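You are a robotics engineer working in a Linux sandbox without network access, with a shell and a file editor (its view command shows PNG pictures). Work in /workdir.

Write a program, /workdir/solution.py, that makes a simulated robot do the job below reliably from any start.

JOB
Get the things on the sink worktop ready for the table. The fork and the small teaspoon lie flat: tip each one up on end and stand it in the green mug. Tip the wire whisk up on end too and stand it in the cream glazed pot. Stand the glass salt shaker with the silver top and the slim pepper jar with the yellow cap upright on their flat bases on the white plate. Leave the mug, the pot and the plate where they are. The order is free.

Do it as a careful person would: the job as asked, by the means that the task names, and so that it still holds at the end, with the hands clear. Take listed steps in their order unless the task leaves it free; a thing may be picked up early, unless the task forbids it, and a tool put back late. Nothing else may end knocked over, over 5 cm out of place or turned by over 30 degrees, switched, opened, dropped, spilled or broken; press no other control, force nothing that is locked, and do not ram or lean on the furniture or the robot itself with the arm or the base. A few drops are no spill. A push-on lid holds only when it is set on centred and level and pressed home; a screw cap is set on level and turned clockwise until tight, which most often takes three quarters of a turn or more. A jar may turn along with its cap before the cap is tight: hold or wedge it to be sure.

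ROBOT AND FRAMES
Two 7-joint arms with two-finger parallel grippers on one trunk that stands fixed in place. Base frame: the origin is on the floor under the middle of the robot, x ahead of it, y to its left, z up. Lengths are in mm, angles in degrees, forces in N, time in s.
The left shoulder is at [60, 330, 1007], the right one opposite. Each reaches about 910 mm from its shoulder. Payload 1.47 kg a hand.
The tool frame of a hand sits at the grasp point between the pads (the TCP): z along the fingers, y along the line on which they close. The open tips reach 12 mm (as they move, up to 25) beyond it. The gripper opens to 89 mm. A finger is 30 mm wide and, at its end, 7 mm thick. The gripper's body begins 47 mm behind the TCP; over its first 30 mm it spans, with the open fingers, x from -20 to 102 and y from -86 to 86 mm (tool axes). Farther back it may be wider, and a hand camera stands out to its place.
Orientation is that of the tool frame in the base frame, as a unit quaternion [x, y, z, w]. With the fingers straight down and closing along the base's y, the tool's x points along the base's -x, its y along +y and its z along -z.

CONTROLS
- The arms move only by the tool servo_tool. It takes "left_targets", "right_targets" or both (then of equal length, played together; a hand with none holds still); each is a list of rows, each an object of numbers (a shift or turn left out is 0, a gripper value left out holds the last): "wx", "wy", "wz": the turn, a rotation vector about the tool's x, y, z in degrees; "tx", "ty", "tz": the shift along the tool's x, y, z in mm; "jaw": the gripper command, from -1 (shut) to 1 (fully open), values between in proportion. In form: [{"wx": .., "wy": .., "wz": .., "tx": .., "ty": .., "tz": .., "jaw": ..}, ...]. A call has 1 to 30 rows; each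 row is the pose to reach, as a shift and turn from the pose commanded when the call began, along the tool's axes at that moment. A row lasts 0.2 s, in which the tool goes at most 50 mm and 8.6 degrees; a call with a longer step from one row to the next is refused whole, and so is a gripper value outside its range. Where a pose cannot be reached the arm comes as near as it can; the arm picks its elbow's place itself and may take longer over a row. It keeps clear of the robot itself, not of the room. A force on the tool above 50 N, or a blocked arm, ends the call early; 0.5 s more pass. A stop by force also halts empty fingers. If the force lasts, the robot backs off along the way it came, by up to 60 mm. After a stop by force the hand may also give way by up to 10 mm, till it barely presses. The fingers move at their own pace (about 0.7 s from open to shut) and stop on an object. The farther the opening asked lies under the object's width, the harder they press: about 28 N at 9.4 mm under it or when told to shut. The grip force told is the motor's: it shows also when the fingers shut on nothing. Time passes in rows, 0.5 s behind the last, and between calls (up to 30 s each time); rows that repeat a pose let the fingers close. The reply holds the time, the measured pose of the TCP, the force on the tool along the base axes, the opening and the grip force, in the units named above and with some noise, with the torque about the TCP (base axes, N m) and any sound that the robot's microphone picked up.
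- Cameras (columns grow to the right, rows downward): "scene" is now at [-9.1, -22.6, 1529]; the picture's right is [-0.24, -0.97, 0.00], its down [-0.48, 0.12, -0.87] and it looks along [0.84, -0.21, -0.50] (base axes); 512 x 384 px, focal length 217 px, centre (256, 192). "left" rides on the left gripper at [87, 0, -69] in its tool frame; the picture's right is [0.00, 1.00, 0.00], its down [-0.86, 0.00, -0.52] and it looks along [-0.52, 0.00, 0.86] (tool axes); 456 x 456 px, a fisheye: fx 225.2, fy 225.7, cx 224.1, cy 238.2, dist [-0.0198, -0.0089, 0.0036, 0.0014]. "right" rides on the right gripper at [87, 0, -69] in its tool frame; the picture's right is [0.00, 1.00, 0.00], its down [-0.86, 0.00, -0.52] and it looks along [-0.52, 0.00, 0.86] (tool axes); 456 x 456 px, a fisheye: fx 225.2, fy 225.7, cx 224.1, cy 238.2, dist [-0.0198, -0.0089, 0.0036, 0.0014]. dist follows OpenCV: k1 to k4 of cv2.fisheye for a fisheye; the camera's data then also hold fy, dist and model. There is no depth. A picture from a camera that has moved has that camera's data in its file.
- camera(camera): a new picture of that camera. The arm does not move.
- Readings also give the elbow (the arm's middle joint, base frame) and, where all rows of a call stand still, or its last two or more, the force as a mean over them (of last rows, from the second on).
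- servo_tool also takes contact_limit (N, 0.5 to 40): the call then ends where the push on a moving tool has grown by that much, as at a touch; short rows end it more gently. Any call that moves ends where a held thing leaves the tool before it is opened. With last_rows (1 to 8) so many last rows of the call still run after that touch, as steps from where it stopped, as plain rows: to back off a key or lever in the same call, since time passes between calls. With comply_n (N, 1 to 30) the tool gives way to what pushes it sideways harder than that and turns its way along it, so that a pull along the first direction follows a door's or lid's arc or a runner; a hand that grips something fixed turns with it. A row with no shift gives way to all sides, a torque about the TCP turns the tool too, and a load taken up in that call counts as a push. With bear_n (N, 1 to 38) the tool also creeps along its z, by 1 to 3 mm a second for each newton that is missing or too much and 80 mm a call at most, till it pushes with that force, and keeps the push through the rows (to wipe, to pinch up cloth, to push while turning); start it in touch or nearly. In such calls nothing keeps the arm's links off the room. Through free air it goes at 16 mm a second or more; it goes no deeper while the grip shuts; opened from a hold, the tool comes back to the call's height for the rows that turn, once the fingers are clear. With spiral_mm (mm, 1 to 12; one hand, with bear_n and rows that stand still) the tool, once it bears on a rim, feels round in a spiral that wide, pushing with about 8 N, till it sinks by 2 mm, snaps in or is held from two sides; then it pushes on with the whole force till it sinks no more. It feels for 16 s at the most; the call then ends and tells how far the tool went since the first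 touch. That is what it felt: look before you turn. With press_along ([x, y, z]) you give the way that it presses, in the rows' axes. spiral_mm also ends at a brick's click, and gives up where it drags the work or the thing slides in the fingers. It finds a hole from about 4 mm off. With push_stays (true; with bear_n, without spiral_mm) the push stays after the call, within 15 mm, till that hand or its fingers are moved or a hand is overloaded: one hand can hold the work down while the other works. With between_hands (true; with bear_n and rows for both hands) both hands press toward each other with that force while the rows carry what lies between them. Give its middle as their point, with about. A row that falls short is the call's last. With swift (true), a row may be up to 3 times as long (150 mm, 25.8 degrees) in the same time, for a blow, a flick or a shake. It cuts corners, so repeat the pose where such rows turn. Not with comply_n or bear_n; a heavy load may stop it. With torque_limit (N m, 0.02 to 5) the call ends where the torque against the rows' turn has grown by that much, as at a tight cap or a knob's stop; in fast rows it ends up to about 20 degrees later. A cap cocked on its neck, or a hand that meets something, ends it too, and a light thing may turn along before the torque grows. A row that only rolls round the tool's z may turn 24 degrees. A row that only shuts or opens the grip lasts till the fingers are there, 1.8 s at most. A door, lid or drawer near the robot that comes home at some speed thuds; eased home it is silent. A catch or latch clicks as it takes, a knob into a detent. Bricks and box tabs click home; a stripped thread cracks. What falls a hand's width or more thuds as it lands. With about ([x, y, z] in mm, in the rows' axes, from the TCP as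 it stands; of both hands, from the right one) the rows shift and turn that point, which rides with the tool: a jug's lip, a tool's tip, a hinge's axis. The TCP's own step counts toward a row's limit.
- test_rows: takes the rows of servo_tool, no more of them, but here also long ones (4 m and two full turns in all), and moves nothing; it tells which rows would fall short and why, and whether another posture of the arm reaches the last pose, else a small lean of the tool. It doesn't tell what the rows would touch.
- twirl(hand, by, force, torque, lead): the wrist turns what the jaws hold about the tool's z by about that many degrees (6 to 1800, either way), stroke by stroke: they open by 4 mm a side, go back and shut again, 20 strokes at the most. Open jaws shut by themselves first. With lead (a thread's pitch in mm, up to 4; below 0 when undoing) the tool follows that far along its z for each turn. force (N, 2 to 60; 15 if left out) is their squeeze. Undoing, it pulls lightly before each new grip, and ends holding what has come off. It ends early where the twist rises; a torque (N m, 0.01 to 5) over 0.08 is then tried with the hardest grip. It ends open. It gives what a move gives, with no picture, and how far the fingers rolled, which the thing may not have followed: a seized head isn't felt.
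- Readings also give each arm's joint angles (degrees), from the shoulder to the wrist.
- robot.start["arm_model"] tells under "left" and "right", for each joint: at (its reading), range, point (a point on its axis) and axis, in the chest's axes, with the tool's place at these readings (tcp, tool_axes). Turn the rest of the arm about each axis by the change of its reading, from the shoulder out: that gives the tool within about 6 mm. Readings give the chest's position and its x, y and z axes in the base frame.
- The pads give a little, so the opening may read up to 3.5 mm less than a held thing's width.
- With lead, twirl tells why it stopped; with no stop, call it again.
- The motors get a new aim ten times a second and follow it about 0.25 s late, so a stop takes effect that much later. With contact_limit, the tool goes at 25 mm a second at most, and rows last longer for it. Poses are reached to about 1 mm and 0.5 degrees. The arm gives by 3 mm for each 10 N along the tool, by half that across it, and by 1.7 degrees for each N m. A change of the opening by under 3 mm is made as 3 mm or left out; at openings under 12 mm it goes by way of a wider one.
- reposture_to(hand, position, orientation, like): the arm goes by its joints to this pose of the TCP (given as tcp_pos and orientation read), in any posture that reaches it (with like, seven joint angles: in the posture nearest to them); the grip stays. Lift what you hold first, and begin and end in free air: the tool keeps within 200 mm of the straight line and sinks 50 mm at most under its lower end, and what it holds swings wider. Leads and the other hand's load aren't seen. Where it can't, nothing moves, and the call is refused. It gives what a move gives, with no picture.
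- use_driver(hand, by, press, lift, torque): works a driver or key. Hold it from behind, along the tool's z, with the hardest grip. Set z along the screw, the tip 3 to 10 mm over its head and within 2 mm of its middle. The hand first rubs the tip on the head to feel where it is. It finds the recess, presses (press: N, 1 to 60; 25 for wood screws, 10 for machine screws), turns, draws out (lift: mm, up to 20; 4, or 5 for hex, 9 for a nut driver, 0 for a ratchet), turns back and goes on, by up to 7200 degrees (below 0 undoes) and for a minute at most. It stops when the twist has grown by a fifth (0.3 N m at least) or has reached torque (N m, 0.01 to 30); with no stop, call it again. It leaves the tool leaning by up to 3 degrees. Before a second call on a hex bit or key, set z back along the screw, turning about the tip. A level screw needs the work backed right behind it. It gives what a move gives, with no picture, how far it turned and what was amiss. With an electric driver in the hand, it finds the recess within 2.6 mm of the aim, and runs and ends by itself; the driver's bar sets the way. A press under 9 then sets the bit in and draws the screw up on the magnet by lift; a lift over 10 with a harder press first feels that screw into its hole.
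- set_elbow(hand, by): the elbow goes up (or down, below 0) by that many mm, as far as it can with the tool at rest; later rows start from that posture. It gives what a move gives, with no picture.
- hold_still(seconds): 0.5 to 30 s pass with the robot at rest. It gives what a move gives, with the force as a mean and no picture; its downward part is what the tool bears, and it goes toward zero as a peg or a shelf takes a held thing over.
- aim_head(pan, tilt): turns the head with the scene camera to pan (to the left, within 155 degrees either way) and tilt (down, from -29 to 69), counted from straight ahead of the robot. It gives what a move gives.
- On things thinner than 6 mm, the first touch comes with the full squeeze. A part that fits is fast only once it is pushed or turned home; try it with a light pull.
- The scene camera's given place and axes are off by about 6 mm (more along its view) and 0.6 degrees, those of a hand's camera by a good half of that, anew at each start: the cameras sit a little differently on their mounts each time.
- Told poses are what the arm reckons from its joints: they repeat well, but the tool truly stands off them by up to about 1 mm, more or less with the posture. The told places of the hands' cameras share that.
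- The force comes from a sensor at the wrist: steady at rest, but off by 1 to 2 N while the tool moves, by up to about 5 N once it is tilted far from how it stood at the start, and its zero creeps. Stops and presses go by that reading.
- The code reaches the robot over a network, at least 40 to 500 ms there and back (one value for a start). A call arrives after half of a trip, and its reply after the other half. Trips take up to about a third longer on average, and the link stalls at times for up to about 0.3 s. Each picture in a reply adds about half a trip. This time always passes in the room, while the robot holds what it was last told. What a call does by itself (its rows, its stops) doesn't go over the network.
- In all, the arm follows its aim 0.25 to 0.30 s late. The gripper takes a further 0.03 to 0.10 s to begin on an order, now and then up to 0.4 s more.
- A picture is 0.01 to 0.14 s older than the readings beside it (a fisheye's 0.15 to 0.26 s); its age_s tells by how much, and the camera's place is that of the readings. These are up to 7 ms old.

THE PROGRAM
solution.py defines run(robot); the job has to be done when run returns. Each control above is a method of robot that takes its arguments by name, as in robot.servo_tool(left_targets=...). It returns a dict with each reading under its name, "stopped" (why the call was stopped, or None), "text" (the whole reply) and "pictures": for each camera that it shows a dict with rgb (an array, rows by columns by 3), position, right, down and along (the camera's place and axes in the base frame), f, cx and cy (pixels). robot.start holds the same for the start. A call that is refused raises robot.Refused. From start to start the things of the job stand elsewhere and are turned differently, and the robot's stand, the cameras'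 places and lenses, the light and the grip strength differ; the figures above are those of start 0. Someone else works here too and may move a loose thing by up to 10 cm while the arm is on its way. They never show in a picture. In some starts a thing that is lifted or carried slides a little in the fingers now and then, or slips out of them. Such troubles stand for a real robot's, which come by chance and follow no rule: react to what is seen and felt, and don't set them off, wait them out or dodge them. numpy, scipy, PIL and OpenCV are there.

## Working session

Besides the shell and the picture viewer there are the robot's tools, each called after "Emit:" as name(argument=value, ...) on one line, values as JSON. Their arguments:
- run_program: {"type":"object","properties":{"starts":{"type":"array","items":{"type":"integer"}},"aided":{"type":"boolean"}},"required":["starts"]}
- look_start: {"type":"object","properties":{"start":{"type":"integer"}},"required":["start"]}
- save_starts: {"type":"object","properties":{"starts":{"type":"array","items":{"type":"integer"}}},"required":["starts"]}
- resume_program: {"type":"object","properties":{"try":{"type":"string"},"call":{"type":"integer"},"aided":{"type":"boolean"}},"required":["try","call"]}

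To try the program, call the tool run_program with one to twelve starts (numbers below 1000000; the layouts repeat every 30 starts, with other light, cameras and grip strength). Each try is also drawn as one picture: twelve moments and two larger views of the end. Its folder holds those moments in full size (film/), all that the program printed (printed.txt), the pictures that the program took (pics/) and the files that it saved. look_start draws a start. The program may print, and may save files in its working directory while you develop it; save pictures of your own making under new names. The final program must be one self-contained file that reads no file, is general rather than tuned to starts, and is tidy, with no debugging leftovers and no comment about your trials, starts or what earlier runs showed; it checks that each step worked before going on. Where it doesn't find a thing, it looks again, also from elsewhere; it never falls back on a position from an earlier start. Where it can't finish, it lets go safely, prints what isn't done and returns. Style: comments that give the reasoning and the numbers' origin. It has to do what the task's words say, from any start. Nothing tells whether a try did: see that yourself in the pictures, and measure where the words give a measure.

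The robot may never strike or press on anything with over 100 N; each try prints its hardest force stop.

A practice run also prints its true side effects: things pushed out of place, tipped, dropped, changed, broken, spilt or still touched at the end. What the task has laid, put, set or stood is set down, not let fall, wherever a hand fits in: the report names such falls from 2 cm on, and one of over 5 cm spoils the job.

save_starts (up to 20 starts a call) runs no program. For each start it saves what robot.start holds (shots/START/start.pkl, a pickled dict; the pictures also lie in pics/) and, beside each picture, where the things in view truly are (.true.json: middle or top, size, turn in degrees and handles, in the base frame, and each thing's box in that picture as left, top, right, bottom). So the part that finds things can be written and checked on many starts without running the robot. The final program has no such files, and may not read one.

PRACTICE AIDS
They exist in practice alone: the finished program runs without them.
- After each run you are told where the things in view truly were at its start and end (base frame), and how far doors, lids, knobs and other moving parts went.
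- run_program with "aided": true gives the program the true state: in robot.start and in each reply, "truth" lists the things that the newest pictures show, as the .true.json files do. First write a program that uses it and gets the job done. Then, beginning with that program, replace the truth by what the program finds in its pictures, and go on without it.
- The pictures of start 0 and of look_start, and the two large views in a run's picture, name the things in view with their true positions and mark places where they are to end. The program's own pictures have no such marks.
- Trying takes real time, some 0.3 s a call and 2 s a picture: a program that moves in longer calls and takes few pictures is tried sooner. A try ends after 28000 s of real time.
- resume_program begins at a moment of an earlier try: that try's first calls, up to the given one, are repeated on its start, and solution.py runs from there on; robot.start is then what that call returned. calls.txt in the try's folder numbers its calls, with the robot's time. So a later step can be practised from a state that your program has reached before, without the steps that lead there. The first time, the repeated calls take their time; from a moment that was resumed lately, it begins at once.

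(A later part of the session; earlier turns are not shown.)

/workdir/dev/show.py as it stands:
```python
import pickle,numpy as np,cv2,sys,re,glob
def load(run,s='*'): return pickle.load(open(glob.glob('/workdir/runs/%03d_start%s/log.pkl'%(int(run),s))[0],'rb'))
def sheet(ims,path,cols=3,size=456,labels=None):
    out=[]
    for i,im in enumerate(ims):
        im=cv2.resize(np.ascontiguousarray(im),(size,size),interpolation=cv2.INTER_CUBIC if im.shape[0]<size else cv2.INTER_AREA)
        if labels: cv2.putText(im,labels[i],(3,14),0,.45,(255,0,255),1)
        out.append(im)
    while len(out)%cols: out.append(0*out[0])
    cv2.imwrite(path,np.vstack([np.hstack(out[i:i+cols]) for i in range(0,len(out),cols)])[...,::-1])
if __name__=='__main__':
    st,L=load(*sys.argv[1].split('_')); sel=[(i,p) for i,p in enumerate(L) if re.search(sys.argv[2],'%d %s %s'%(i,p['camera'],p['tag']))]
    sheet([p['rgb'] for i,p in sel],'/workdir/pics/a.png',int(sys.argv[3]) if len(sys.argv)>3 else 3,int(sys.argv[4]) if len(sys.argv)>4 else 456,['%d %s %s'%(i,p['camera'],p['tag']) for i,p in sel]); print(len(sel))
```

```bash
cd /workdir/src; cat 80_job.py; cat ../dev/logger.py ../dev/build.py ../dev/track.py ../dev/sh2.py ../dev/per.py
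```

```text
# --------------------------------------------------------------------------- moving about and looking

class Scout:
    """Moves the empty hands, one at a time, and keeps the scene up to date."""

    def __init__(self, rig):
        self.rig = rig
        self.scene = Scene(self.worktop(), rig.arms)
        self.busy = None      # the hand that is away from its parking place
        self.eyes = {thing: [] for thing in BY_SIZE}     # from where each thing has been looked at
        self.unfound = set()

    def worktop(self):
        views = [self.rig.view(camera, picture) for camera, picture in self.rig.now["pictures"].items()]
        for pan in (0, -35, 35, None):
            frame, contrast = find_worktop(views)
            if contrast > 0.2:      # half of what its edges show in plain view
                return frame
            if pan is not None:
                self.rig.robot.aim_head(pan=pan, tilt=40)
                views = [*views[-2:], self.rig.view("scene")]
        raise Setback("the worktop is not to be seen")

    def go(self, hand, goal, width=OPEN):
        """Takes one arm to a posture, with the other one parked."""
        if self.busy not in (None, hand):
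            self.park(self.busy)
        self.busy = hand
        self.move(hand, goal, width)

    def move(self, hand, goal, width):
        rig = self.rig
        if rig.width(hand) > width + 5:
            rig.jaws(hand, width)
        body = self.scene.body(hand, rig.width(hand), other=rig.joints(other_hand(hand)))
        way = find_route(body, rig.joints(hand), goal)
        if way is None:
            raise Setback(f"no clear way for the {hand} arm")
        rig.travel(hand, body, way)
        if rig.width(hand) < width - 5:
            rig.jaws(hand, width)

    def park(self, hand):
        self.move(hand, self.scene.parked[hand], OPEN)
        self.busy = None

    def withdraw(self, hand):
        """Lifts the hand straight out from among the things, as far as the arm can."""
        body = self.scene.body(hand, self.rig.width(hand))
        for rise in (1.5 * HOVER, HOVER, HOVER / 2, HOVER / 4):
            goal = shifted(self.rig.tool(hand), rise * EZ)
            if body.can_follow(self.rig.joints(hand), goal) is not None:
                self.rig.line(hand, goal)
                return

    def look(self, point, distance, shunned=(), target=()):
        """A view of a point from whichever hand sees it best; a slant keeps the steel's glare out of it."""
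        choices = []
        for hand in HANDS:
            found = viewpoints(self.scene, hand, self.rig.joints(hand), point, distance, np.radians(33), shunned, target)
            choices += [(cost + 0.7 * (hand != self.busy), hand, q) for cost, q in found]
        for _, hand, q in sorted(choices, key=lambda choice: choice[0])[:4]:
            try:
                self.go(hand, q)
                return self.rig.view(hand)
            except Setback as setback:
                print(setback)
        raise Setback("no view is to be had")

    def survey(self):
        """Four views that cover the free part of the worktop, the left ones first."""
        scene = self.scene
        spots = scene.spot([150, 150, 460, 460], [160, 460, 460, 160])
        views = [self.look(spot, 360) for spot in spots[np.argsort(-spots[:, 1].round(-2), kind="stable")]]
        scene.worktop = find_worktop(views, scene.worktop)[0]
        for thing in BY_SIZE:
            update(scene, thing, views)

    def confirm(self, thing):
        """Looks at a thing's believed place, from a new side each time, until two views agree."""
        scene, outline, misses = self.scene, OUTLINES[thing], 0
        for _ in range(5):
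            if scene.frame_of(thing) is None or scene.sightings[thing] >= 2 or misses == 2:
                break
            middle = carried(scene.frame_of(thing), outline.middle[None])[0]
            view = self.look(middle, 170 + outline.radius, self.eyes[thing][-4:], [thing])
            self.eyes[thing].append(view.eye)
            observe(scene, view, thing)
            misses += scene.sightings[thing] == 0
        return scene.sightings[thing] >= 2

    def locate(self, thing):
        """Makes sure of a thing's place, if need be by going over the whole worktop from close by."""
        scene = self.scene
        spots = scene.spot(*grid([110, 310, 510], [110, 310, 510]))
        if scene.frame_of(thing) is not None:
            spots = spots[np.argsort(np.linalg.norm(spots - scene.frame_of(thing)[:3, 3], axis=1))]
        found = self.confirm(thing)
        for spot in spots:
            if found:
                break
            view = self.look(spot, 270, self.eyes[thing][-10:])
            self.eyes[thing].append(view.eye)
            observe(scene, view, thing)
            found = scene.sightings[thing] > 0 and self.confirm(thing)
        self.unfound = self.unfound - {thing} if found else self.unfound | {thing}
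        return found

    def sees_inside(self, item):
        """Looks into a utensil's vessel from two sides, and from two more if that does not show it there."""
        scene, vessel = self.scene, item.vessel
        inside = [other for other in BY_SIZE if other in scene.placed and other.vessel is vessel]
        views = []
        for _ in range(2):
            for _ in range(2):
                point = np.r_[scene.vessels[vessel], vessel.rim]
                views.append(self.look(point, 260, [view.eye for view in views[-2:]], [vessel, *inside]))
            update(scene, vessel, views[-2:])
            if vessel is POT:
                if all(pot_is_filled(scene.vessels[POT], view) for view in views[-2:]):
                    return True
                continue
            known = {}
            for other in inside:
                frame, evidence = seek_inside(scene, other, views[-2:], known)
                if evidence > 0.11:      # chance reaches 0.1
                    scene.items[other] = known[other] = frame
            if item in known:
                return True
        return False


# --------------------------------------------------------------------------- the job

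EMPTY = 1.2     # shut jaws read 0; a teaspoon that has rolled onto its edge still reads 2 mm
TRIES = 8       # for each thing


class Job:
    def __init__(self, rig):
        self.rig, self.scout = rig, Scout(rig)
        self.scene = self.scout.scene
        self.tries = dict.fromkeys(ITEMS, 0)

    def aim(self, item, plan):
        """Hovers over the thing and looks again; returns its frame and the way that carries it to over its place."""
        rig, scene, hand, visit = self.rig, self.scene, plan.hand, plan.take
        self.scout.go(hand, visit.q, opening_for(item))
        for width in (OPEN, 70.0):     # wide open, the fingers hide less
            if width > rig.width(hand) + 5 and scene.body(hand, width).hand_clearance(visit.above) > 5:
                rig.jaws(hand, width)
        observe(scene, rig.view(hand), item)
        frame = scene.items[item]
        if is_upright(item, frame):
            frame = shifted(visit.frame, foot_of(item, frame) - foot_of(item, visit.frame))
        tool = frame @ plan.grip
        if scene.sightings[item] < 2 or visit.body.hand_clearance(tool, touching=True) < 0:
            raise Setback(f"the {item.name} is not where it was")
        q = visit.body.can_follow(rig.joints(hand), shifted(tool, HOVER * EZ), tool)
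        carry = None if q is None else plan_carry(scene, item, plan.grip, frame, q, plan.put)
        if carry is None:
            raise Setback(f"the arm cannot carry the {item.name} from this posture")
        return frame, carry[1]

    def take(self, item, hand, tool):
        """Comes down round the thing and shuts the hand on it."""
        rig, scene = self.rig, self.scene
        rig.jaws(hand, opening_for(item))
        rig.line(hand, shifted(tool, HOVER * EZ))
        # A shaker topples under less force than can be felt, so the eye checks on it all the way down.
        for height in (50, 25, 0) if item.stands else (0 if item.round else 7,):
            if rig.line(hand, shifted(tool, height * EZ), touch=6):
                raise Setback(f"the fingers met something over the {item.name}")
            if height == 7:     # a flat handle is pinched with the tips just off the worktop, which is found by touch
                rig.line(hand, shifted(tool, -4 * EZ), step=2, touch=4)
                rig.line(hand, shifted(rig.tool(hand), -0.7 * EZ))
            update(scene, item, [rig.view(hand)], margin=0.06)
            if scene.sightings[item] < 2:
                raise Setback(f"the {item.name} is not where it was")
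        rig.jaws(hand, 0)
        if not max(EMPTY, (item.thick - 6) * item.round) < rig.width(hand) < item.thick + 5:
            rig.jaws(hand, opening_for(item))
            raise Setback(f"the fingers did not get the {item.name}")

    def carry(self, item, plan, way):
        """Takes the held thing along the way. Returns the poses passed, and by how much they were raised."""
        rig, hand = self.rig, plan.hand
        rows = as_rows([rig.tool(hand), *way], CARRY_STEP)
        feet = foot_of(item, rows @ np.linalg.inv(plan.grip))
        # A shaker that has slid down in the fingers would drag the plate along. Its neck is thinner, which
        # shows in the opening; so near the plate the opening is read after every row.
        near = np.linalg.norm(feet[:, :2] - self.scene.vessels.get(PLATE, np.inf), axis=1) < PLATE.outer + 50
        held, raised, done = rig.width(hand), 0.0, 0
        for end in [*np.flatnonzero(near[:-1] & item.stands) + 1, len(rows)]:
            if rig.glide(hand, shifted(rows[done:end], raised * EZ), step=CARRY_STEP + 1):
                apart = np.linalg.norm(rows[done:end, :3, 3] - rig.tool(hand)[:3, 3], axis=1)
                return shifted(rows[:done + np.argmin(apart)], raised * EZ), None
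            done = end
            if item.stands and not raised and abs(rig.width(hand) - held) > 1.2:
                raised = min(feet[:end, 2].max() - TOP, 35)     # 35 mm down, the fingers are at the cap's end
                rig.line(hand, shifted(rig.tool(hand), raised * EZ))
        return shifted(rows, raised * EZ), raised

    def lower(self, item, plan, raised):
        """Lowers the held thing into its place; False if it meets something on the way."""
        rig, hand, goal = self.rig, plan.hand, plan.put.tool
        by_touch = item.stands or plan.vessel is None
        stopped = rig.line(hand, shifted(goal, 10 * by_touch * EZ), touch=4)
        if by_touch and not stopped:
            rig.line(hand, shifted(goal, -10 * EZ), step=2, touch=3)
        # A fork may come to rest on the spoon's neck, up to 35 mm over the floor, and slides in from there.
        return rig.tool(hand)[2, 3] - goal[2, 3] < (raised + 22 if by_touch else 40)

    def let_go(self, hand, item):
        """Lowers the held thing where it is until it rests, and opens."""
        tool = self.rig.tool(hand)
        self.rig.line(hand, shifted(tool, (TOP - tool[2, 3]) * EZ), touch=4)
        self.rig.jaws(hand, opening_for(item))

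    def transfer(self, item, plan):
        """Carries out a plan. Whatever happens, the thing's new place is noted as a guess."""
        rig, scene, hand, visit = self.rig, self.scene, plan.hand, plan.put
        frame, way = self.aim(item, plan)
        try:
            self.take(item, hand, frame @ plan.grip)
        except Setback:
            scene.sightings[item] = min(scene.sightings[item], 1)
            self.scout.withdraw(hand)
            raise
        passed, raised = self.carry(item, plan, way)
        arrived = raised is not None and self.lower(item, plan, raised)
        if arrived and rig.width(hand) > EMPTY:
            rig.jaws(hand, release_for(item))
            rig.line(hand, shifted(rig.tool(hand), visit.away[:3, 3] - visit.tool[:3, 3]), step=10)
            scene.note(item, visit.frame, 0)
            return
        if rig.width(hand) > EMPTY:
            print(f"the {item.name} met something and is taken back")
            rig.glide(hand, [*passed[::-1], shifted(frame @ plan.grip, (CLEAR + (raised or 0)) * EZ)], step=CARRY_STEP)
        if rig.width(hand) > EMPTY:
            self.let_go(hand, item)
        else:
            print(f"the {item.name} slipped out")
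        frame = rig.tool(hand) @ np.linalg.inv(plan.grip)
        xy = carried(frame, item.balls[:, :3]).mean(0)[:2]
        scene.note(item, standing(item, xy) if item.stands else lying(xy, np.arctan2(frame[1, 0], frame[0, 0])), 0)
        self.scout.withdraw(hand)

    def check(self, item, plan):
        """Sees where a thing has ended up, and notes it as placed if it is."""
        scene, scout, vessel = self.scene, self.scout, item.vessel
        guess = scene.items[item]
        if item.stands or plan.vessel is None or np.linalg.norm(guess[:2, 3] - scene.vessels[vessel]) > vessel.outer + 70:
            scout.locate(item)
            return
        scene.placed.add(item)
        scene.note(item, plan.put.frame, 2)
        if scout.sees_inside(item):
            return
        scene.placed.discard(item)
        scene.note(item, lying(guess[:2, 3], 0.0), 0)
        if not scout.locate(item):
            print(f"the {item.name} is not to be made out in the {vessel.name}, but it lies nowhere else on the worktop")
            scene.placed.add(item)
            scene.note(item, plan.put.frame, 2)

    def take_stock(self):
        """Makes sure of every place that is in doubt, and of which shakers stand on the plate's flat middle."""
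        scene = self.scene
        for thing in BY_SIZE:
            if thing not in self.scout.unfound:
                self.scout.locate(thing)
        for item in (SALT, PEPPER):
            scene.placed.discard(item)
            if scene.sightings[item] >= 2 and is_upright(item, scene.items[item]):
                # 42 mm out, the base's edge is 5 mm up the plate's slope, which tilts it by 2 degrees.
                if np.linalg.norm(foot_of(item, scene.items[item])[:2] - scene.vessels.get(PLATE, np.inf)) < 42:
                    scene.placed.add(item)

    def handle(self, item):
        scene = self.scene
        scene.sightings[item.vessel] = min(scene.sightings[item.vessel], 1)     # it is looked at anew before each use
        for thing in (item.vessel, item):
            if not self.scout.locate(thing):
                self.tries[item] += TRIES // 2
                raise Setback(f"the {thing.name} is not to be seen")
        # After a failed try, chance has a say in the choice of the grip, so that the same try is not repeated.
        scene.whim = 0.5 * (self.tries[item] - 1)
        plan = plan_transfer(scene, item) or plan_relay(scene, item)
        if plan is None:
            self.tries[item] += 1
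            raise Setback(f"there is no way to move the {item.name}")
        self.transfer(item, plan)
        self.check(item, plan)

    def do(self):
        for hand in HANDS[::-1]:
            self.scout.park(hand)
        self.scout.survey()
        self.take_stock()
        while left := [item for item in ITEMS if item not in self.scene.placed and self.tries[item] < TRIES]:
            item = min(left, key=lambda item: self.tries[item] // 2)     # after two tries the others come first
            self.tries[item] += 1
            for step in (lambda: self.handle(item), self.take_stock):
                try:
                    step()
                except Setback as setback:
                    print(setback)

    def finish(self):
        """Leaves both hands empty and clear."""
        hand = self.scout.busy
        if hand is not None:
            if self.rig.now[hand + "_finger_force"] > 5:
                self.let_go(hand, PEPPER)
                self.scout.withdraw(hand)
            self.scout.park(hand)


def run(robot):
    job = None
    try:
        job = Job(Rig(robot))
        try:
            job.do()
        finally:
            job.finish()
    except (Setback, robot.Refused) as trouble:
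        print(trouble)
    for item in ITEMS:
        if job is None or item not in job.scene.placed:
            print(f"Not done: the {item.name} does not stand {'on' if item.stands else 'in'} the {item.vessel.name}.")
# ---- development only: log pictures and decisions beside the truth
import pickle, time, sys
np.set_printoptions(precision=1, suppress=True, linewidth=200)
LOG=[]; TAG=['']; TRUTH={}; RIG=[None]
_view=Rig.view
_stdout=sys.stdout; _file=open('full.txt','w')
class _Tee:
    def write(self,s): _file.write(s); _file.flush()
    def flush(self): pass
sys.stdout=_Tee()
def _camera(self,camera):
    r=self.robot.camera(camera=camera); p=dict(r['pictures'][camera]); p['truth']=r.get('truth') or []
    p['joints']={h:self.joints(h) for h in HANDS}; p['widths']={h:self.width(h) for h in HANDS}; p['tools']={h:self.tool(h) for h in HANDS}; p['camera']=camera; p['tag']=TAG[0]; p['clock']=self.now['clock']
    for t in p['truth']:
        if t['name'] in NAMES: TRUTH[NAMES[t['name']]]=t
    LOG.append(p); return p
def _logged_view(self,camera,picture=None):
    RIG[0]=self
    if picture is None:
        self.rest(); picture=_camera(self,camera)
        print('  [%d] %s %s t=%.0f'%(len(LOG)-1,camera,TAG[0],self.now['clock']))
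    return _view(self,camera,picture)
Rig.view=_logged_view
FITS=[]
_Fit=Fit; _seek=seek
class Fit(_Fit):
    def __init__(self,*a): super().__init__(*a); FITS.append(self)
def seek(*a):
    n=len(FITS); f=_seek(*a); del FITS[n:]; FITS.append(f); f.sought=True; return f
def _err(thing,frame):
    t=TRUTH.get(thing)
    if t is None or frame is None: return ''
    v=values_of(thing,frame); tr=true_place(t); tv=tr if thing in VESSELS else values_of(thing,tr)
    if len(v)!=len(tv): return 'WRONG POSE true tilt %s'%t['tilt']
    e=v-tv
    if len(e)==3: e[2]=np.degrees((e[2]+np.pi)%(2*np.pi)-np.pi)
    return 'err %s%s'%(e.round(),' BAD' if np.abs(e).max()>10 else '')
_update=update
def update(scene,thing,views,margin=0.03):
    del FITS[:]; c=scene.sightings[thing]; _update(scene,thing,views,margin)
    print('     *%-11s %d->%d'%(thing.name,c,scene.sightings[thing]),' '.join('%s %.2f/%.1f'%('seek' if hasattr(f,'sought') else 'stay',f.quality,f.seen) for f in FITS),_err(thing,scene.frame_of(thing)))
_observe=observe
def observe(scene,view,wanted):
    was=dict(scene.sightings); _observe(scene,view,wanted)
    for k in BY_SIZE:
        if k is not wanted and scene.sightings[k]<was[k]: print('      DOUBT',k.name,_err(k,scene.frame_of(k)))
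_pot=pot_is_filled
def pot_is_filled(xy,view):
    r=_pot(xy,view); t=TRUTH.get(WHISK); print('      filled',r,t and (t['centre']-np.r_[xy,TOP]).round()); return r
_seek_inside=seek_inside
def seek_inside(scene,item,views,known):
    fr,q=_seek_inside(scene,item,views,known); t=TRUTH.get(item); c=carried(fr,OUTLINES[item].middle[None])[0]
    print('      inside',item.name,'%.2f'%q,t and ('err',(c-t['centre']).round(),'true rel',(t['centre']-np.r_[scene.vessels[item.vessel],TOP]).round(),'tilt',t['tilt']))
    return fr,q
def spy(item,plan,tag):
    rig=RIG[0]; tool=rig.tool(plan.hand); planned=carried(np.linalg.inv(plan.grip),np.array([[0,0,item.profile[:,2].max()/(1 if item.round else 2)]]))[0]
    if not TRUTH: return print('  ~',tag,'w',rig.width(plan.hand))
    TAG[0]=tag+' '+item.name; TRUTH.pop(item,None); _camera(rig,plan.hand); t=TRUTH.get(item)
    print('  ~ [%d]'%(len(LOG)-1),tag,'w',rig.width(plan.hand),t and ('in-hand off',(tool[:3,:3].T@(t['centre']-tool[:3,3])-planned).round(1),'tilt',t['tilt'],t['foot_top_z']))
def wrap(cls,name,before=None,after=None):
    old=getattr(cls,name)
    def new(self,*a,**k):
        if before: before(self,*a)
        r=old(self,*a,**k)
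        if after: after(self,r,*a)
        return r
    setattr(cls,name,new)
def tag(s): TAG[0]=s
wrap(Scout,'survey',lambda s:tag('survey'))
wrap(Scout,'confirm',lambda s,t:tag('close '+t.name),lambda s,r,t:tag('sweep '+t.name))
wrap(Scout,'sees_inside',lambda s,t:tag('check '+t.name))
wrap(Job,'aim',lambda s,i,p:(tag('hover '+i.name),print('==',i.name,p.hand,'RELAY' if p.vessel is None else '','try',s.tries[i],'at',s.scene.items[i][:3,3],'to',p.put.frame[:3,3],'up',(p.put.frame[:3,:3]@i.up)*100,'tool z',p.take.tool[:3,2]*100,p.put.tool[:3,2]*100)))
wrap(Job,'take',lambda s,i,h,t:tag('before '+i.name))
wrap(Job,'carry',lambda s,i,p,w:print('  shut',s.rig.width(p.hand),'t',s.rig.now['clock']),lambda s,r,i,p,w:(print('  carried',len(r[0]),'rows, raised',r[1],'t',s.rig.now['clock']),spy(i,p,'above')))
wrap(Job,'lower',None,lambda s,r,i,p,x:print('  lowered',r,(s.rig.tool(p.hand)-p.put.tool)[:3,3].round(1),'w',s.rig.width(p.hand)))
_note=Rig._note
def _noted(self,reply):
    r=_note(self,reply)
    if r and 'as much as was asked' not in r: print('  STOP',r[:150])
    return r
Rig._note=_noted
_run=run
def run(robot):
    t=time.time()
    try:
        _run(robot)
        print('END clock',RIG[0].now['clock'],'real %.0f'%(time.time()-t),'cpu %.0f'%time.process_time())
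    finally:
        for p in LOG: p['rgb']=np.asarray(p['rgb'],'u1')
        sys.stdout=_stdout
        print(''.join(l[:110].rstrip()+'\n' for l in open('full.txt') if l[0] not in ' =' or 'STOP' in l)[-900:])
        pickle.dump((dict(robot.start),LOG),open('log.pkl','wb'))
import sys,lib
src=lib.source(sys.argv[1])
for f in sys.argv[2:]+(['guard.py'] if sys.argv[2:] else []): src+=open('/workdir/dev/'+f).read()
open('/workdir/solution.py','w').write(src)
compile(src,'solution.py','exec')
import pickle,glob,sys,numpy as np
for r in sorted(glob.glob('/workdir/runs/%s/log.pkl'%sys.argv[1])):
    st,L=pickle.load(open(r,'rb')); last={t['name']:(np.array(t.get('centre',t.get('top'))),t['yaw'],-1) for t in st.get('truth',[])}
    for i,p in enumerate(L):
        for t in p['truth']:
            n=t['name']; c=np.array(t.get('centre',t.get('top')))
            if n in last and n!='lid' and np.linalg.norm((c-last[n][0])[:2])>6 and (n in('enamel mug','glazed plant pot','side plate') or (abs(c[2]-last[n][0][2])<2 and not any(q['tag'].startswith('above') for q in L[last[n][2]+1:i+1]))):
                j=last[n][2]; print(r[14:-8],n,last[n][0],last[n][1],'->',c,t['yaw'],'%.0f mm'%np.linalg.norm(c-last[n][0]),'between',j,L[j]['tag'],'and',i,p['tag'])
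            last[n]=(c,t['yaw'],i)
import pickle,glob,re,sys
from show import sheet
ims=[];lab=[]
for r in sorted(glob.glob('/workdir/runs/*/log.pkl')):
    if not re.search(sys.argv[1],r): continue
    st,L=pickle.load(open(r,'rb'))
    for i,p in enumerate(L):
        if re.search(sys.argv[2],'%d %s %s'%(i,p['camera'],p['tag'])): ims.append(p['rgb']); lab.append('%s %d %s %s'%(r.split('start')[-1][:-8],i,p['camera'][0],p['tag']))
c=int(sys.argv[3]) if len(sys.argv)>3 else 6
sheet(ims,'/workdir/pics/a.png',c,min(456,1920//c),lab); print(len(ims))
import lib,pickle,glob,re,time,sys
from show import sheet
exec(lib.source('79')); exec(open('/workdir/dev/truthscene.py').read())
RUNS=sorted(glob.glob('/workdir/runs/*/log.pkl'))
def log(name): return pickle.load(open([r for r in RUNS if re.search(name,r)][-1],'rb'))
def view(p):
    c=p['camera']
    return View(p) if c=='scene' else View(p,p['tools'][c],p['widths'][c])
np.set_printoptions(precision=2,suppress=True,linewidth=150)
def front(st):
    T={t['name']:t for t in st['truth']}
    pot=T['glazed plant pot']['centre']
    return ([455,-492] if pot[1]<150 else [452,-286]) if pot[1]>0 else None
def truth_of(ps,k):
    for p in ps[::-1]:
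        for t in p['truth']:
            if NAMES.get(t['name']) is k: return t
def params(k,t):
    tr=true_place(t)
    if k in VESSELS: return tr,(lambda v:lying(v,0.)),np.array([1.,1])
    if k.stands: return foot_of(k,tr)[:2],(lambda v:standing(k,v,0.,t['foot_top_z'][0])),np.array([1.,1])
    return np.r_[tr[:2,3],np.arctan2(tr[1,0],tr[0,0])],(lambda v:lying(v[:,:2],v[:,2])),np.array([1,1,.012])
def crop(v,outline,frame,size=300,mode='both',dots=True):
    pts,j=outline.rows(5); w,sh=outline.trace(pts,np.float32(frame[None]),np.float32(v.eye)); uv=v.project(w[0][sh[0]])
    c=(uv.min(0)+uv.max(0))/2; h=np.ptp(uv,axis=0).max()/2*1.15+8; k=size/2/h
    M=np.array([[k,0,size/2-k*c[0]],[0,k,size/2-k*c[1]]])
    a=cv2.warpAffine(np.clip(v.rgb,0,255).astype('u1'),M,(size,size),flags=cv2.INTER_CUBIC)
    b=cv2.warpAffine(np.dstack([(255-255*v.edges.max(-1)-30*~v.free).astype('u1')]*3),M,(size,size),flags=cv2.INTER_NEAREST)
    for q in (uv-c)*k+size/2:
        cv2.circle(b,tuple(q.round().astype(int).tolist()),1,(255,0,0),-1)
        if mode=='rgb': cv2.circle(a,tuple(q.round().astype(int).tolist()),1,(255,0,0),-1)
    return [a] if mode=='rgb' else [a,b]

def mean(v,k,fr,tol=2.,free=None):
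    e,s,w=match(v,v.free if free is None else free,OUTLINES[k],fr,tol); return e/np.maximum(w,1),s/np.maximum(w,1),w
```

```bash
cd /workdir/dev; sed -i "s/t\['yaw'\]/t.get('yaw')/g" track.py; python3 track.py '02*'; python3 track.py '019*'; python3 track.py '018*'; cat ../runs/020_start307/full.txt | cut -c1-200 | tail -90
```

```text
020_start300 glazed plant pot [ 826.   59. 1017.] -86.0 -> [ 778.   19. 1017.] -87.0 62 mm between 3 survey and 4 close pot
020_start302 teaspoon [535. 145. 917.] -7.0 -> [591. 128. 917.] -7.0 59 mm between 15 hover teaspoon and 16 before teaspoon
020_start303 teaspoon [504. 222. 968.] 119.0 -> [498. 221. 969.] 124.0 6 mm between 26 above fork and 27 check fork
020_start306 teaspoon [554. 255. 969.] -119.0 -> [541. 257. 970.] -132.0 13 mm between 21 above fork and 22 check fork
020_start307 glazed plant pot [ 861. -185. 1017.] -35.0 -> [ 862. -215. 1017.] -19.0 30 mm between 31 above whisk and 32 close plate
020_start311 glazed plant pot [ 858. -158. 1017.] -111.0 -> [ 903. -157. 1017.] -100.0 45 mm between 28 above whisk and 29 check whisk
018_start116 enamel mug [871.  37. 950.] 99.0 -> [881.  33. 950.] 101.0 11 mm between 22 above fork and 23 check fork
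018_start97 teaspoon [415. 152. 917.] -31.0 -> [468. 128. 917.] -30.0 58 mm between 8 hover teaspoon and 9 before teaspoon
018_start97 teaspoon [468. 128. 917.] -30.0 -> [550. 138. 917.] 13.0 83 mm between 13 before teaspoon and 14 stopped teaspoon
018_start97 side plate [ 590. -237.  920.] 90.0 -> [ 657. -191.  916.] 82.0 81 mm between 44 shut pepper jar and 45 above pepper jar
== teaspoon right  try 1 at [416.9 153.1 910. ] to [830.8 123.5 978.2] up [ 8.9 33.  94. ] tool z [   0.   -0. -100.] [ 69.5  66.1 -28.4]
  [15] right hover teaspoon t=111
     *teaspoon    2->3 stay 0.24/0.8 seek 0.25/0.8 err [ 4. -0.  1.]
  [16] right before teaspoon t=123
     *teaspoon    3->4 stay 0.21/0.6 seek 0.21/0.6 err [ 4. -1.  2.]
  shut 8.7 t 125.3
  carried 26 rows, raised 0.0 t 132.4
  ~ [17] above w 8.7 ('in-hand off', array([ 2.5, -0.9, -0.3]), 'tilt', 74, [1011.0, 1151.0])
  lowered True [-0.9 -1.  -0.2] w 8.7
  [18] right check teaspoon t=147
  [19] left check teaspoon t=161
     *mug         2->3 stay 0.35/1.0 seek 0.35/1.0 err [0. 1.]
      inside teaspoon 0.18 ('err', array([2., 1., 1.]), 'true rel', array([ 4., 21., 59.]), 'tilt', 54)
  [20] left close mug t=168
     *mug         1->2 stay 0.27/0.9 seek 0.28/0.9 err [-2. -2.]
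== fork left  try 1 at [450.6  51.3 910. ] to [ 805.2   62.2 1011.8] up [-33.   -8.9  94. ] tool z [ 20.4   4.  -97.8] [ 28.4 -95.6  -7.5]
  [21] left hover fork t=180
     *fork        2->3 stay 0.26/0.9 seek 0.31/0.9 err [-3. -6.  0.]
  [22] left before fork t=191
     *fork        3->4 stay 0.22/0.8 seek 0.22/0.8 err [-4. -6.  0.]
  shut 10.1 t 194.1
  carried 24 rows, raised 0.0 t 199.5
  ~ [23] above w 10.1 ('in-hand off', array([-3.6,  0.3,  1.2]), 'tilt', 97, [1006.0, 1199.0])
  lowered True [-0.7 -0.6  3.3] w 10.1
  [24] left check fork t=214
  [25] left check fork t=221
     *mug         2->3 stay 0.32/1.0 seek 0.32/1.0 err [0. 1.]
      inside fork 0.10 ('err', array([-6.,  4.,  6.]), 'true rel', array([-31., -14.,  78.]), 'tilt', 54)
      inside teaspoon 0.17 ('err', array([ 4.,  6., -1.]), 'true rel', array([-1., 22., 60.]), 'tilt', 70)
  [26] left check fork t=227
  [27] left check fork t=237
     *mug         3->4 stay 0.35/1.0 seek 0.35/1.0 err [1. 3.]
      inside fork 0.19 ('err', array([ 5., -0., -2.]), 'true rel', array([-32., -16.,  78.]), 'tilt', 54)
      inside teaspoon 0.12 ('err', array([ 1., 11.,  7.]), 'true rel', array([-2., 20., 60.]), 'tilt', 70)
  [28] left close pot t=242
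     *pot         1->2 stay 0.29/0.9 seek 0.29/1.0 err [3. 1.]
== whisk right  try 1 at [540.  -44.6 910. ] to [ 866.8 -155.7 1060.9] up [-17.1  29.6  94. ] tool z [  -0.   -0. -100.] [97.2  4.5 23.2]
  [29] right hover whisk t=262
     *whisk       2->3 stay 0.27/1.0 seek 0.28/1.0 err [-2.  2.  1.]
  [30] right before whisk t=272
     *whisk       3->4 stay 0.20/0.7 seek 0.22/0.7 err [-4.  1.  1.]
  shut 20.7 t 274.6
  carried 26 rows, raised 0.0 t 281.3
  ~ [31] above w 20.7 ('in-hand off', array([1.3, 0.3, 1.7]), 'tilt', 103, [1141.0, 1438.0])
  lowered True [0.2 1.1 0.8] w 20.7
no clear way for the right arm
no clear way for the right arm
no clear way for the right arm
  STOP stopped (right hand): the force on the tool passed its limit at 56 N (the readings are from after the stop); the commanded pose is now the measured on
stopped (right hand): the force on the tool passed its limit at 56 N (the readings are from after the stop); the commanded pose is now the measured one
no view is to be had
  [32] right close plate t=329
     *plate       1->2 stay 0.29/1.0 seek 0.29/1.0 err [1. 1.]
== salt shaker right  try 1 at [ 405.6 -156.2  954.9] to [ 624.2 -217.4  960.9] up [ -0.  -0. 100.] tool z [   0.    0. -100.] [   0.    0. -100.]
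  [33] right hover salt shaker t=340
     *salt shaker 2->3 stay 0.22/1.0 seek 0.22/1.0 err [1. 2.]
  [34] right before salt shaker t=346
     *salt shaker 3->4 stay 0.29/1.0 seek 0.29/1.0 err [2. 3.]
  [35] right before salt shaker t=350
     *salt shaker 4->5 stay 0.24/1.0 seek 0.25/1.0 err [2. 3.]
  [36] right before salt shaker t=354
     *salt shaker 5->6 stay 0.29/1.0 seek 0.29/1.0 err [3. 4.]
  shut 36.7 t 356.9
  carried 11 rows, raised 0.0 t 366.1
  ~ [37] above w 36.7 ('in-hand off', array([ 0.6, -0. ,  1.5]), 'tilt', 0, [952.0, 1040.0])
  lowered True [ 0.5 -0.3  0.7] w 36.7
  [38] right close salt shaker t=379
     *salt shaker 0->1 seek 0.25/1.0 err [1. 2.]
  [39] right close salt shaker t=388
     *salt shaker 1->2 stay 0.27/1.0 seek 0.26/1.0 err [1. 1.]
  [40] right close plate t=393
     *plate       1->2 stay 0.29/1.0 seek 0.30/1.0 err [1. 1.]
== pepper jar right  try 1 at [ 456.  -404.8  961. ] to [ 577.4 -249.9  967. ] up [  0.  -0. 100.] tool z [  8.9 -33.  -94. ] [ 26.2 -22.  -94. ]
  [41] right hover pepper jar t=401
     *pepper jar  2->3 stay 0.34/0.9 seek 0.34/0.9 err [ 0. -0.]
  [42] right before pepper jar t=408
     *pepper jar  3->4 stay 0.25/0.9 seek 0.25/0.9 err [ 1. -2.]
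  [43] right before pepper jar t=412
     *pepper jar  4->5 stay 0.15/0.9 seek 0.19/0.9 err [ 1. -1.]
  [44] right before pepper jar t=416
     *pepper jar  5->6 stay 0.07/0.6 seek 0.09/0.2 err [ 2. -3.]
  shut 42.8 t 418.6
  carried 10 rows, raised 0.0 t 426.4
  ~ [45] above w 42.8 ('in-hand off', array([ 0.7, -0.6,  1.7]), 'tilt', 1, [952.0, 1052.0])
  lowered True [-0.1 -0.1  0.4] w 42.8
  [46] right close pepper jar t=439
     *pepper jar  0->1 seek 0.39/0.9 err [2. 1.]
  [47] right close pepper jar t=444
     *pepper jar  1->2 stay 0.26/0.8 seek 0.26/0.8 err [1. 1.]
END clock 451.8 real 589 cpu 77
```

```bash
cd /workdir; cat runs/020_start308/full.txt | cut -c1-170 | head -230
```

```text
  [0] left survey t=15
  [1] left survey t=22
  [2] left survey t=25
  [3] left survey t=28
     *pot         0->1 seek 0.41/1.0 err [ 6. -4.]
     *mug         0->1 seek 0.34/1.0 err [ 6. -3.]
     *plate       0->1 seek 0.54/1.0 err [ 7. -4.]
     *pepper jar  0->1 seek 0.36/1.0 err [ 5. -6.]
     *whisk       0->1 seek 0.19/0.9 err [ 2. -6.  0.]
     *salt shaker 0->1 seek 0.16/0.9 err [ 6. -5.]
     *fork        0->1 seek 0.23/1.0 err [-10.  -6.  -1.] BAD
     *teaspoon    0->0 seek 0.08/0.3 
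  [4] left close pot t=46
     *pot         1->2 stay 0.30/0.9 seek 0.30/0.9 err [ 6. -5.]
  [5] left close mug t=50
     *mug         1->2 stay 0.47/1.0 seek 0.47/1.0 err [ 5. -2.]
  [6] left close plate t=53
     *plate       1->2 stay 0.49/1.0 seek 0.51/1.0 err [ 5. -6.]
  [7] left close pepper jar t=57
     *pepper jar  1->2 stay 0.44/0.9 seek 0.44/0.9 err [ 1. -6.]
  [8] left close whisk t=60
     *whisk       1->2 stay 0.23/0.9 seek 0.23/0.9 err [ 2. -8. -1.]
  [9] left close salt shaker t=67
     *salt shaker 1->2 stay 0.27/1.0 seek 0.41/1.0 err [-6. -1.]
  [10] left close fork t=71
     *fork        1->2 stay 0.27/1.0 seek 0.27/1.0 err [-9. -4. -0.]
  [11] left sweep teaspoon t=75
     *teaspoon    0->1 seek 0.15/0.3 err [-123. -555. -153.] BAD
  [12] left close teaspoon t=83
     *teaspoon    1->1 stay -0.19/0.7 seek 0.08/0.3 err [-123. -555. -153.] BAD
  [13] left close teaspoon t=88
     *teaspoon    1->0 stay -0.21/0.7 seek 0.11/0.2 err [-123. -555. -153.] BAD
  [14] right close teaspoon t=101
     *teaspoon    0->0 seek 0.04/0.1 err [-123. -555. -153.] BAD
  [15] right sweep teaspoon t=106
     *teaspoon    0->0 seek 0.10/0.3 err [-123. -555. -153.] BAD
  [16] left sweep teaspoon t=120
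     *teaspoon    0->0 seek 0.05/0.5 err [-123. -555. -153.] BAD
  [17] left sweep teaspoon t=126
     *teaspoon    0->0 seek 0.05/0.2 err [-123. -555. -153.] BAD
      DOUBT salt shaker err [-6. -1.]
  [18] right sweep teaspoon t=136
     *teaspoon    0->0 seek 0.07/0.2 err [-123. -555. -153.] BAD
  [19] right sweep teaspoon t=144
     *teaspoon    0->0 seek 0.07/0.2 err [-123. -555. -153.] BAD
  [20] right sweep teaspoon t=154
     *teaspoon    0->0 seek 0.04/0.1 err [-123. -555. -153.] BAD
  [21] right sweep teaspoon t=163
     *teaspoon    0->0 seek 0.06/0.4 err [-123. -555. -153.] BAD
  [22] right sweep teaspoon t=168
     *teaspoon    0->0 seek 0.06/0.2 err [-123. -555. -153.] BAD
  [23] right close mug t=176
     *mug         1->2 stay 0.24/0.8 seek 0.26/0.8 err [ 2. -1.]
  [24] right close teaspoon t=181
     *teaspoon    0->0 seek 0.12/0.3 err [-123. -555. -153.] BAD
  [25] right close teaspoon t=184
     *teaspoon    0->0 seek 0.00/0.0 err [-123. -555. -153.] BAD
  [26] right sweep teaspoon t=194
     *teaspoon    0->0 seek 0.10/0.3 err [-123. -555. -153.] BAD
  [27] right sweep teaspoon t=201
     *teaspoon    0->0 seek 0.12/0.5 err [-123. -555. -153.] BAD
  [28] right sweep teaspoon t=208
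     *teaspoon    0->0 seek 0.06/0.5 err [-123. -555. -153.] BAD
  [29] right sweep teaspoon t=216
     *teaspoon    0->0 seek 0.05/0.2 err [-123. -555. -153.] BAD
  [30] right sweep teaspoon t=223
     *teaspoon    0->0 seek 0.10/0.3 err [-123. -555. -153.] BAD
no view is to be had
  [31] right close salt shaker t=228
     *salt shaker 1->2 stay 0.32/0.9 seek 0.32/0.9 err [-2.  0.]
  [32] right close mug t=234
     *mug         1->2 stay 0.22/0.9 seek 0.30/0.9 err [-11.  -3.] BAD
  [33] right close teaspoon t=239
     *teaspoon    0->0 seek 0.09/0.2 err [-123. -555. -153.] BAD
  [34] right close teaspoon t=244
     *teaspoon    0->0 seek 0.01/0.0 err [-123. -555. -153.] BAD
  [35] right sweep teaspoon t=249
     *teaspoon    0->0 seek 0.06/0.2 err [-123. -555. -153.] BAD
  [36] right sweep teaspoon t=254
     *teaspoon    0->0 seek 0.02/0.1 err [-123. -555. -153.] BAD
  [37] right sweep teaspoon t=265
     *teaspoon    0->0 seek 0.09/0.6 err [-123. -555. -153.] BAD
  [38] left sweep teaspoon t=278
     *teaspoon    0->0 seek 0.04/0.4 err [-123. -555. -153.] BAD
  [39] left sweep teaspoon t=285
     *teaspoon    0->1 seek 0.24/0.9 err [-0. -8. -1.]
  [40] left close teaspoon t=289
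     *teaspoon    1->2 stay 0.13/0.5 seek 0.12/0.5 err [-2. -5. -1.]
== teaspoon left  try 2 at [538.2 165.5 910. ] to [810.6  89.1 977.8] up [33.  -8.9 94. ] tool z [  -0.    0. -100.] [ 91.2 -24.4 -33. ]
  [41] left hover teaspoon t=301
     *teaspoon    2->1 stay 0.02/0.2 seek 0.21/0.5 err [-147.  -42.  106.] BAD
the teaspoon is not where it was
  [42] left close teaspoon t=306
     *teaspoon    1->0 stay -0.21/0.7 seek 0.05/0.4 err [-147.  -42.  106.] BAD
  [43] left close teaspoon t=310
     *teaspoon    0->0 seek 0.09/0.5 err [-147.  -42.  106.] BAD
  [44] left sweep teaspoon t=315
     *teaspoon    0->1 seek 0.16/0.3 err [-111. -557. -155.] BAD
  [45] right close teaspoon t=327
     *teaspoon    1->0 stay -0.22/0.9 seek 0.01/0.0 err [-111. -557. -155.] BAD
  [46] right close teaspoon t=332
     *teaspoon    0->0 seek 0.11/0.2 err [-111. -557. -155.] BAD
  [47] right sweep teaspoon t=336
     *teaspoon    0->0 seek 0.06/0.1 err [-111. -557. -155.] BAD
  [48] left sweep teaspoon t=350
     *teaspoon    0->1 seek 0.17/0.4 err [-145.  -38.  109.] BAD
      DOUBT mug err [-11.  -3.] BAD
  [49] left close teaspoon t=355
     *teaspoon    1->1 stay -0.15/0.7 seek 0.11/0.5 err [-145.  -38.  109.] BAD
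  [50] left close teaspoon t=360
     *teaspoon    1->1 stay -0.06/0.6 seek 0.11/0.6 err [-145.  -38.  109.] BAD
  [51] left close teaspoon t=365
     *teaspoon    1->0 stay -0.21/0.7 seek 0.06/0.3 err [-145.  -38.  109.] BAD
  [52] left close teaspoon t=369
     *teaspoon    0->0 seek 0.07/0.2 err [-145.  -38.  109.] BAD
  [53] left sweep teaspoon t=374
     *teaspoon    0->0 seek 0.10/0.2 err [-145.  -38.  109.] BAD
  [54] right sweep teaspoon t=385
     *teaspoon    0->0 seek 0.07/0.2 err [-145.  -38.  109.] BAD
  [55] left sweep teaspoon t=398
     *teaspoon    0->0 seek 0.11/0.2 err [-145.  -38.  109.] BAD
  [56] right sweep teaspoon t=411
     *teaspoon    0->0 seek 0.04/0.3 err [-145.  -38.  109.] BAD
  [57] right sweep teaspoon t=418
     *teaspoon    0->0 seek 0.08/0.3 err [-145.  -38.  109.] BAD
  [58] right sweep teaspoon t=425
     *teaspoon    0->0 seek 0.05/0.1 err [-145.  -38.  109.] BAD
  [59] right close mug t=434
     *mug         1->2 stay 0.28/0.9 seek 0.29/0.9 err [-8. -7.]
== fork left  try 1 at [530.5 111.7 910. ] to [ 818.3   83.7 1004.9] up [33.  -8.9 94. ] tool z [  -0.    0. -100.] [ 94.3 -25.3 -21.8]
  [60] left hover fork t=451
     *fork        2->1 stay 0.27/1.0 seek 0.35/1.0 err [ 6.  3. -1.]
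the fork is not where it was
  [61] left close fork t=455
     *fork        1->2 stay 0.25/1.0 seek 0.25/1.0 err [ 3.  5. -0.]
  [62] left close mug t=459
     *mug         1->1 stay -0.07/1.0 seek 0.20/1.0 err [-11.   9.] BAD
  [63] left close mug t=466
     *mug         1->1 stay 0.16/1.0 seek 0.45/1.0 err [ 4. -1.]
  [64] left close mug t=474
     *mug         1->2 stay 0.34/0.8 seek 0.35/0.8 err [3. 2.]
== fork left  try 2 at [542.9 121.1 910. ] to [ 824.9   82.9 1004.9] up [ 29.6 -17.1  94. ] tool z [  -0.    0. -100.] [ 84.5 -48.8 -21.8]
  [65] left hover fork t=486
     *fork        2->3 stay 0.30/1.0 seek 0.30/1.0 err [ 4.  4. -0.]
  [66] left before fork t=497
     *fork        3->4 stay 0.27/0.7 seek 0.28/0.7 err [ 5.  4. -0.]
  shut 9.9 t 499.2
  carried 19 rows, raised 0.0 t 503.6
  ~ [67] above w 9.9 ('in-hand off', array([-5.8,  1.3,  1.4]), 'tilt', 78, [1003.0, 1199.0])
  lowered True [-0.3 -0.6  5. ] w 9.9
  [68] left check fork t=521
  [69] left check fork t=527
     *mug         2->3 stay 0.38/1.0 seek 0.39/1.0 err [4. 2.]
      inside fork 0.22 ('err', array([ 3.,  7., -6.]), 'true rel', array([ 25., -16.,  77.]), 'tilt', 53)
  [70] left close pot t=531
     *pot         1->2 stay 0.27/1.0 seek 0.28/0.9 err [ 7. -1.]
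== whisk right  try 1 at [489.9  37.5 910. ] to [ 853.5 -146.  1057.7] up [-8.9 33.  94. ] tool z [ 20.7  -2.  -97.8] [ 96.9  20.9 -13.5]
  [71] right hover whisk t=552
     *whisk       2->3 stay 0.17/0.9 seek 0.18/0.8 err [ 4. -7. -0.]
  [72] right before whisk t=561
     *whisk       3->4 stay 0.09/0.8 seek 0.15/0.8 err [ 5. -6. -0.]
  shut 20.7 t 563.1
  carried 37 rows, raised 0.0 t 571.8
  ~ [73] above w 20.7 ('in-hand off', array([ 1.8, -0. ,  2.2]), 'tilt', 94, [1146.0, 1440.0])
  lowered True [-0.9 -0.3 -1.8] w 20.7
  [74] right check whisk t=594
  [75] right check whisk t=601
     *pot         2->3 stay 0.31/1.0 seek 0.31/1.0 err [6. 1.]
      filled True [-26.   2. 132.]
      filled True [-26.   2. 132.]
  [76] right close plate t=610
     *plate       1->2 stay 0.41/1.0 seek 0.42/1.0 err [ 3. -6.]
== salt shaker right  try 1 at [ 437.6 -202.6  954.9] to [ 620.  -126.1  960.9] up [  0.  -0. 100.] tool z [   0.    0. -100.] [  -0.    0. -100.]
  [77] right hover salt shaker t=619
     *salt shaker 2->3 stay 0.30/0.9 seek 0.33/0.9 err [-1. -2.]
  [78] right before salt shaker t=625
     *salt shaker 3->4 stay 0.32/0.9 seek 0.32/0.9 err [-0. -4.]
  [79] right before salt shaker t=629
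     *salt shaker 4->5 stay 0.27/0.9 seek 0.27/0.9 err [ 1. -5.]
  [80] right before salt shaker t=632
     *salt shaker 5->6 stay 0.24/0.7 seek 0.23/0.8 err [ 1. -5.]
  shut 37.1 t 634.7
  carried 10 rows, raised 0.0 t 643.4
  ~ [81] above w 37.1 ('in-hand off', array([-4.3,  0.2,  0.9]), 'tilt', 0, [951.0, 1039.0])
  lowered True [ 0.4 -0.2  0.7] w 37.1
  [82] right close salt shaker t=656
     *salt shaker 0->1 seek 0.43/1.0 err [ 4. -3.]
  [83] right close salt shaker t=664
     *salt shaker 1->2 stay 0.28/0.9 seek 0.29/0.9 err [ 1. -0.]
  [84] right close plate t=668
     *plate       1->2 stay 0.50/1.0 seek 0.51/1.0 err [-1. -4.]
== pepper jar right  try 1 at [ 448.7 -119.2  961. ] to [ 539.  -135.4  967. ] up [ -0.   0. 100.] tool z [  -0.    0. -100.] [  -0.    0. -100.]
  [85] right hover pepper jar t=679
     *pepper jar  2->3 stay 0.45/0.9 seek 0.45/0.9 err [ 3. -3.]
  [86] right before pepper jar t=686
     *pepper jar  3->4 stay 0.39/0.8 seek 0.40/0.9 err [ 4. -3.]
  [87] right before pepper jar t=689
     *pepper jar  4->5 stay 0.36/0.9 seek 0.37/0.9 err [ 4. -2.]
  [88] right before pepper jar t=693
     *pepper jar  5->6 stay 0.21/0.7 seek 0.21/0.7 err [ 4. -2.]
  shut 42.2 t 695.4
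  carried 7 rows, raised 0.0 t 702.1
  ~ [89] above w 42.2 ('in-hand off', array([-3.8,  0.6,  2. ]), 'tilt', 0, [950.0, 1050.0])
  lowered True [0.3 0.5 0.6] w 42.2
  [90] right close pepper jar t=714
     *pepper jar  0->1 seek 0.39/0.9 err [ 5. -2.]
  [91] right close pepper jar t=718
     *pepper jar  1->2 stay 0.34/0.9 seek 0.33/0.9 err [ 2. -4.]
  [92] left close mug t=726
     *mug         1->1 stay 0.06/0.8 seek 0.22/0.9 err [-11.  -2.] BAD
  [93] left close mug t=729
     *mug         1->2 stay 0.12/0.9 seek 0.13/0.9 err [-11.  -7.] BAD
  [94] left close teaspoon t=734
     *teaspoon    0->0 seek 0.12/0.4 err [-145.  -38.  109.] BAD
  [95] left close teaspoon t=740
     *teaspoon    0->1 seek 0.18/0.5 err [ -95. -555.  -11.] BAD
  [96] left close teaspoon t=745
     *teaspoon    1->0 stay -0.22/0.8 seek 0.06/0.1 err [ -95. -555.  -11.] BAD
  [97] left sweep teaspoon t=750
     *teaspoon    0->1 seek 0.16/0.5 err [-103. -551. -153.] BAD
  [98] right close teaspoon t=766
     *teaspoon    1->0 stay -0.18/0.8 seek 0.05/0.5 err [-103. -551. -153.] BAD
  [99] right close teaspoon t=774
     *teaspoon    0->0 seek 0.05/0.4 err [-103. -551. -153.] BAD
  [100] right sweep teaspoon t=779
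     *teaspoon    0->0 seek 0.07/0.1 err [-103. -551. -153.] BAD
  [101] left sweep teaspoon t=790
     *teaspoon    0->0 seek 0.12/0.5 err [-103. -551. -153.] BAD
  [102] left sweep teaspoon t=795
     *teaspoon    0->0 seek 0.11/0.2 err [-103. -551. -153.] BAD
```

```bash
cd /workdir/dev; python3 sh2.py '020_start308' '^(0|1|2|3|10|11|39|40|41|48|60|62) ' 4
```

```text
12
```

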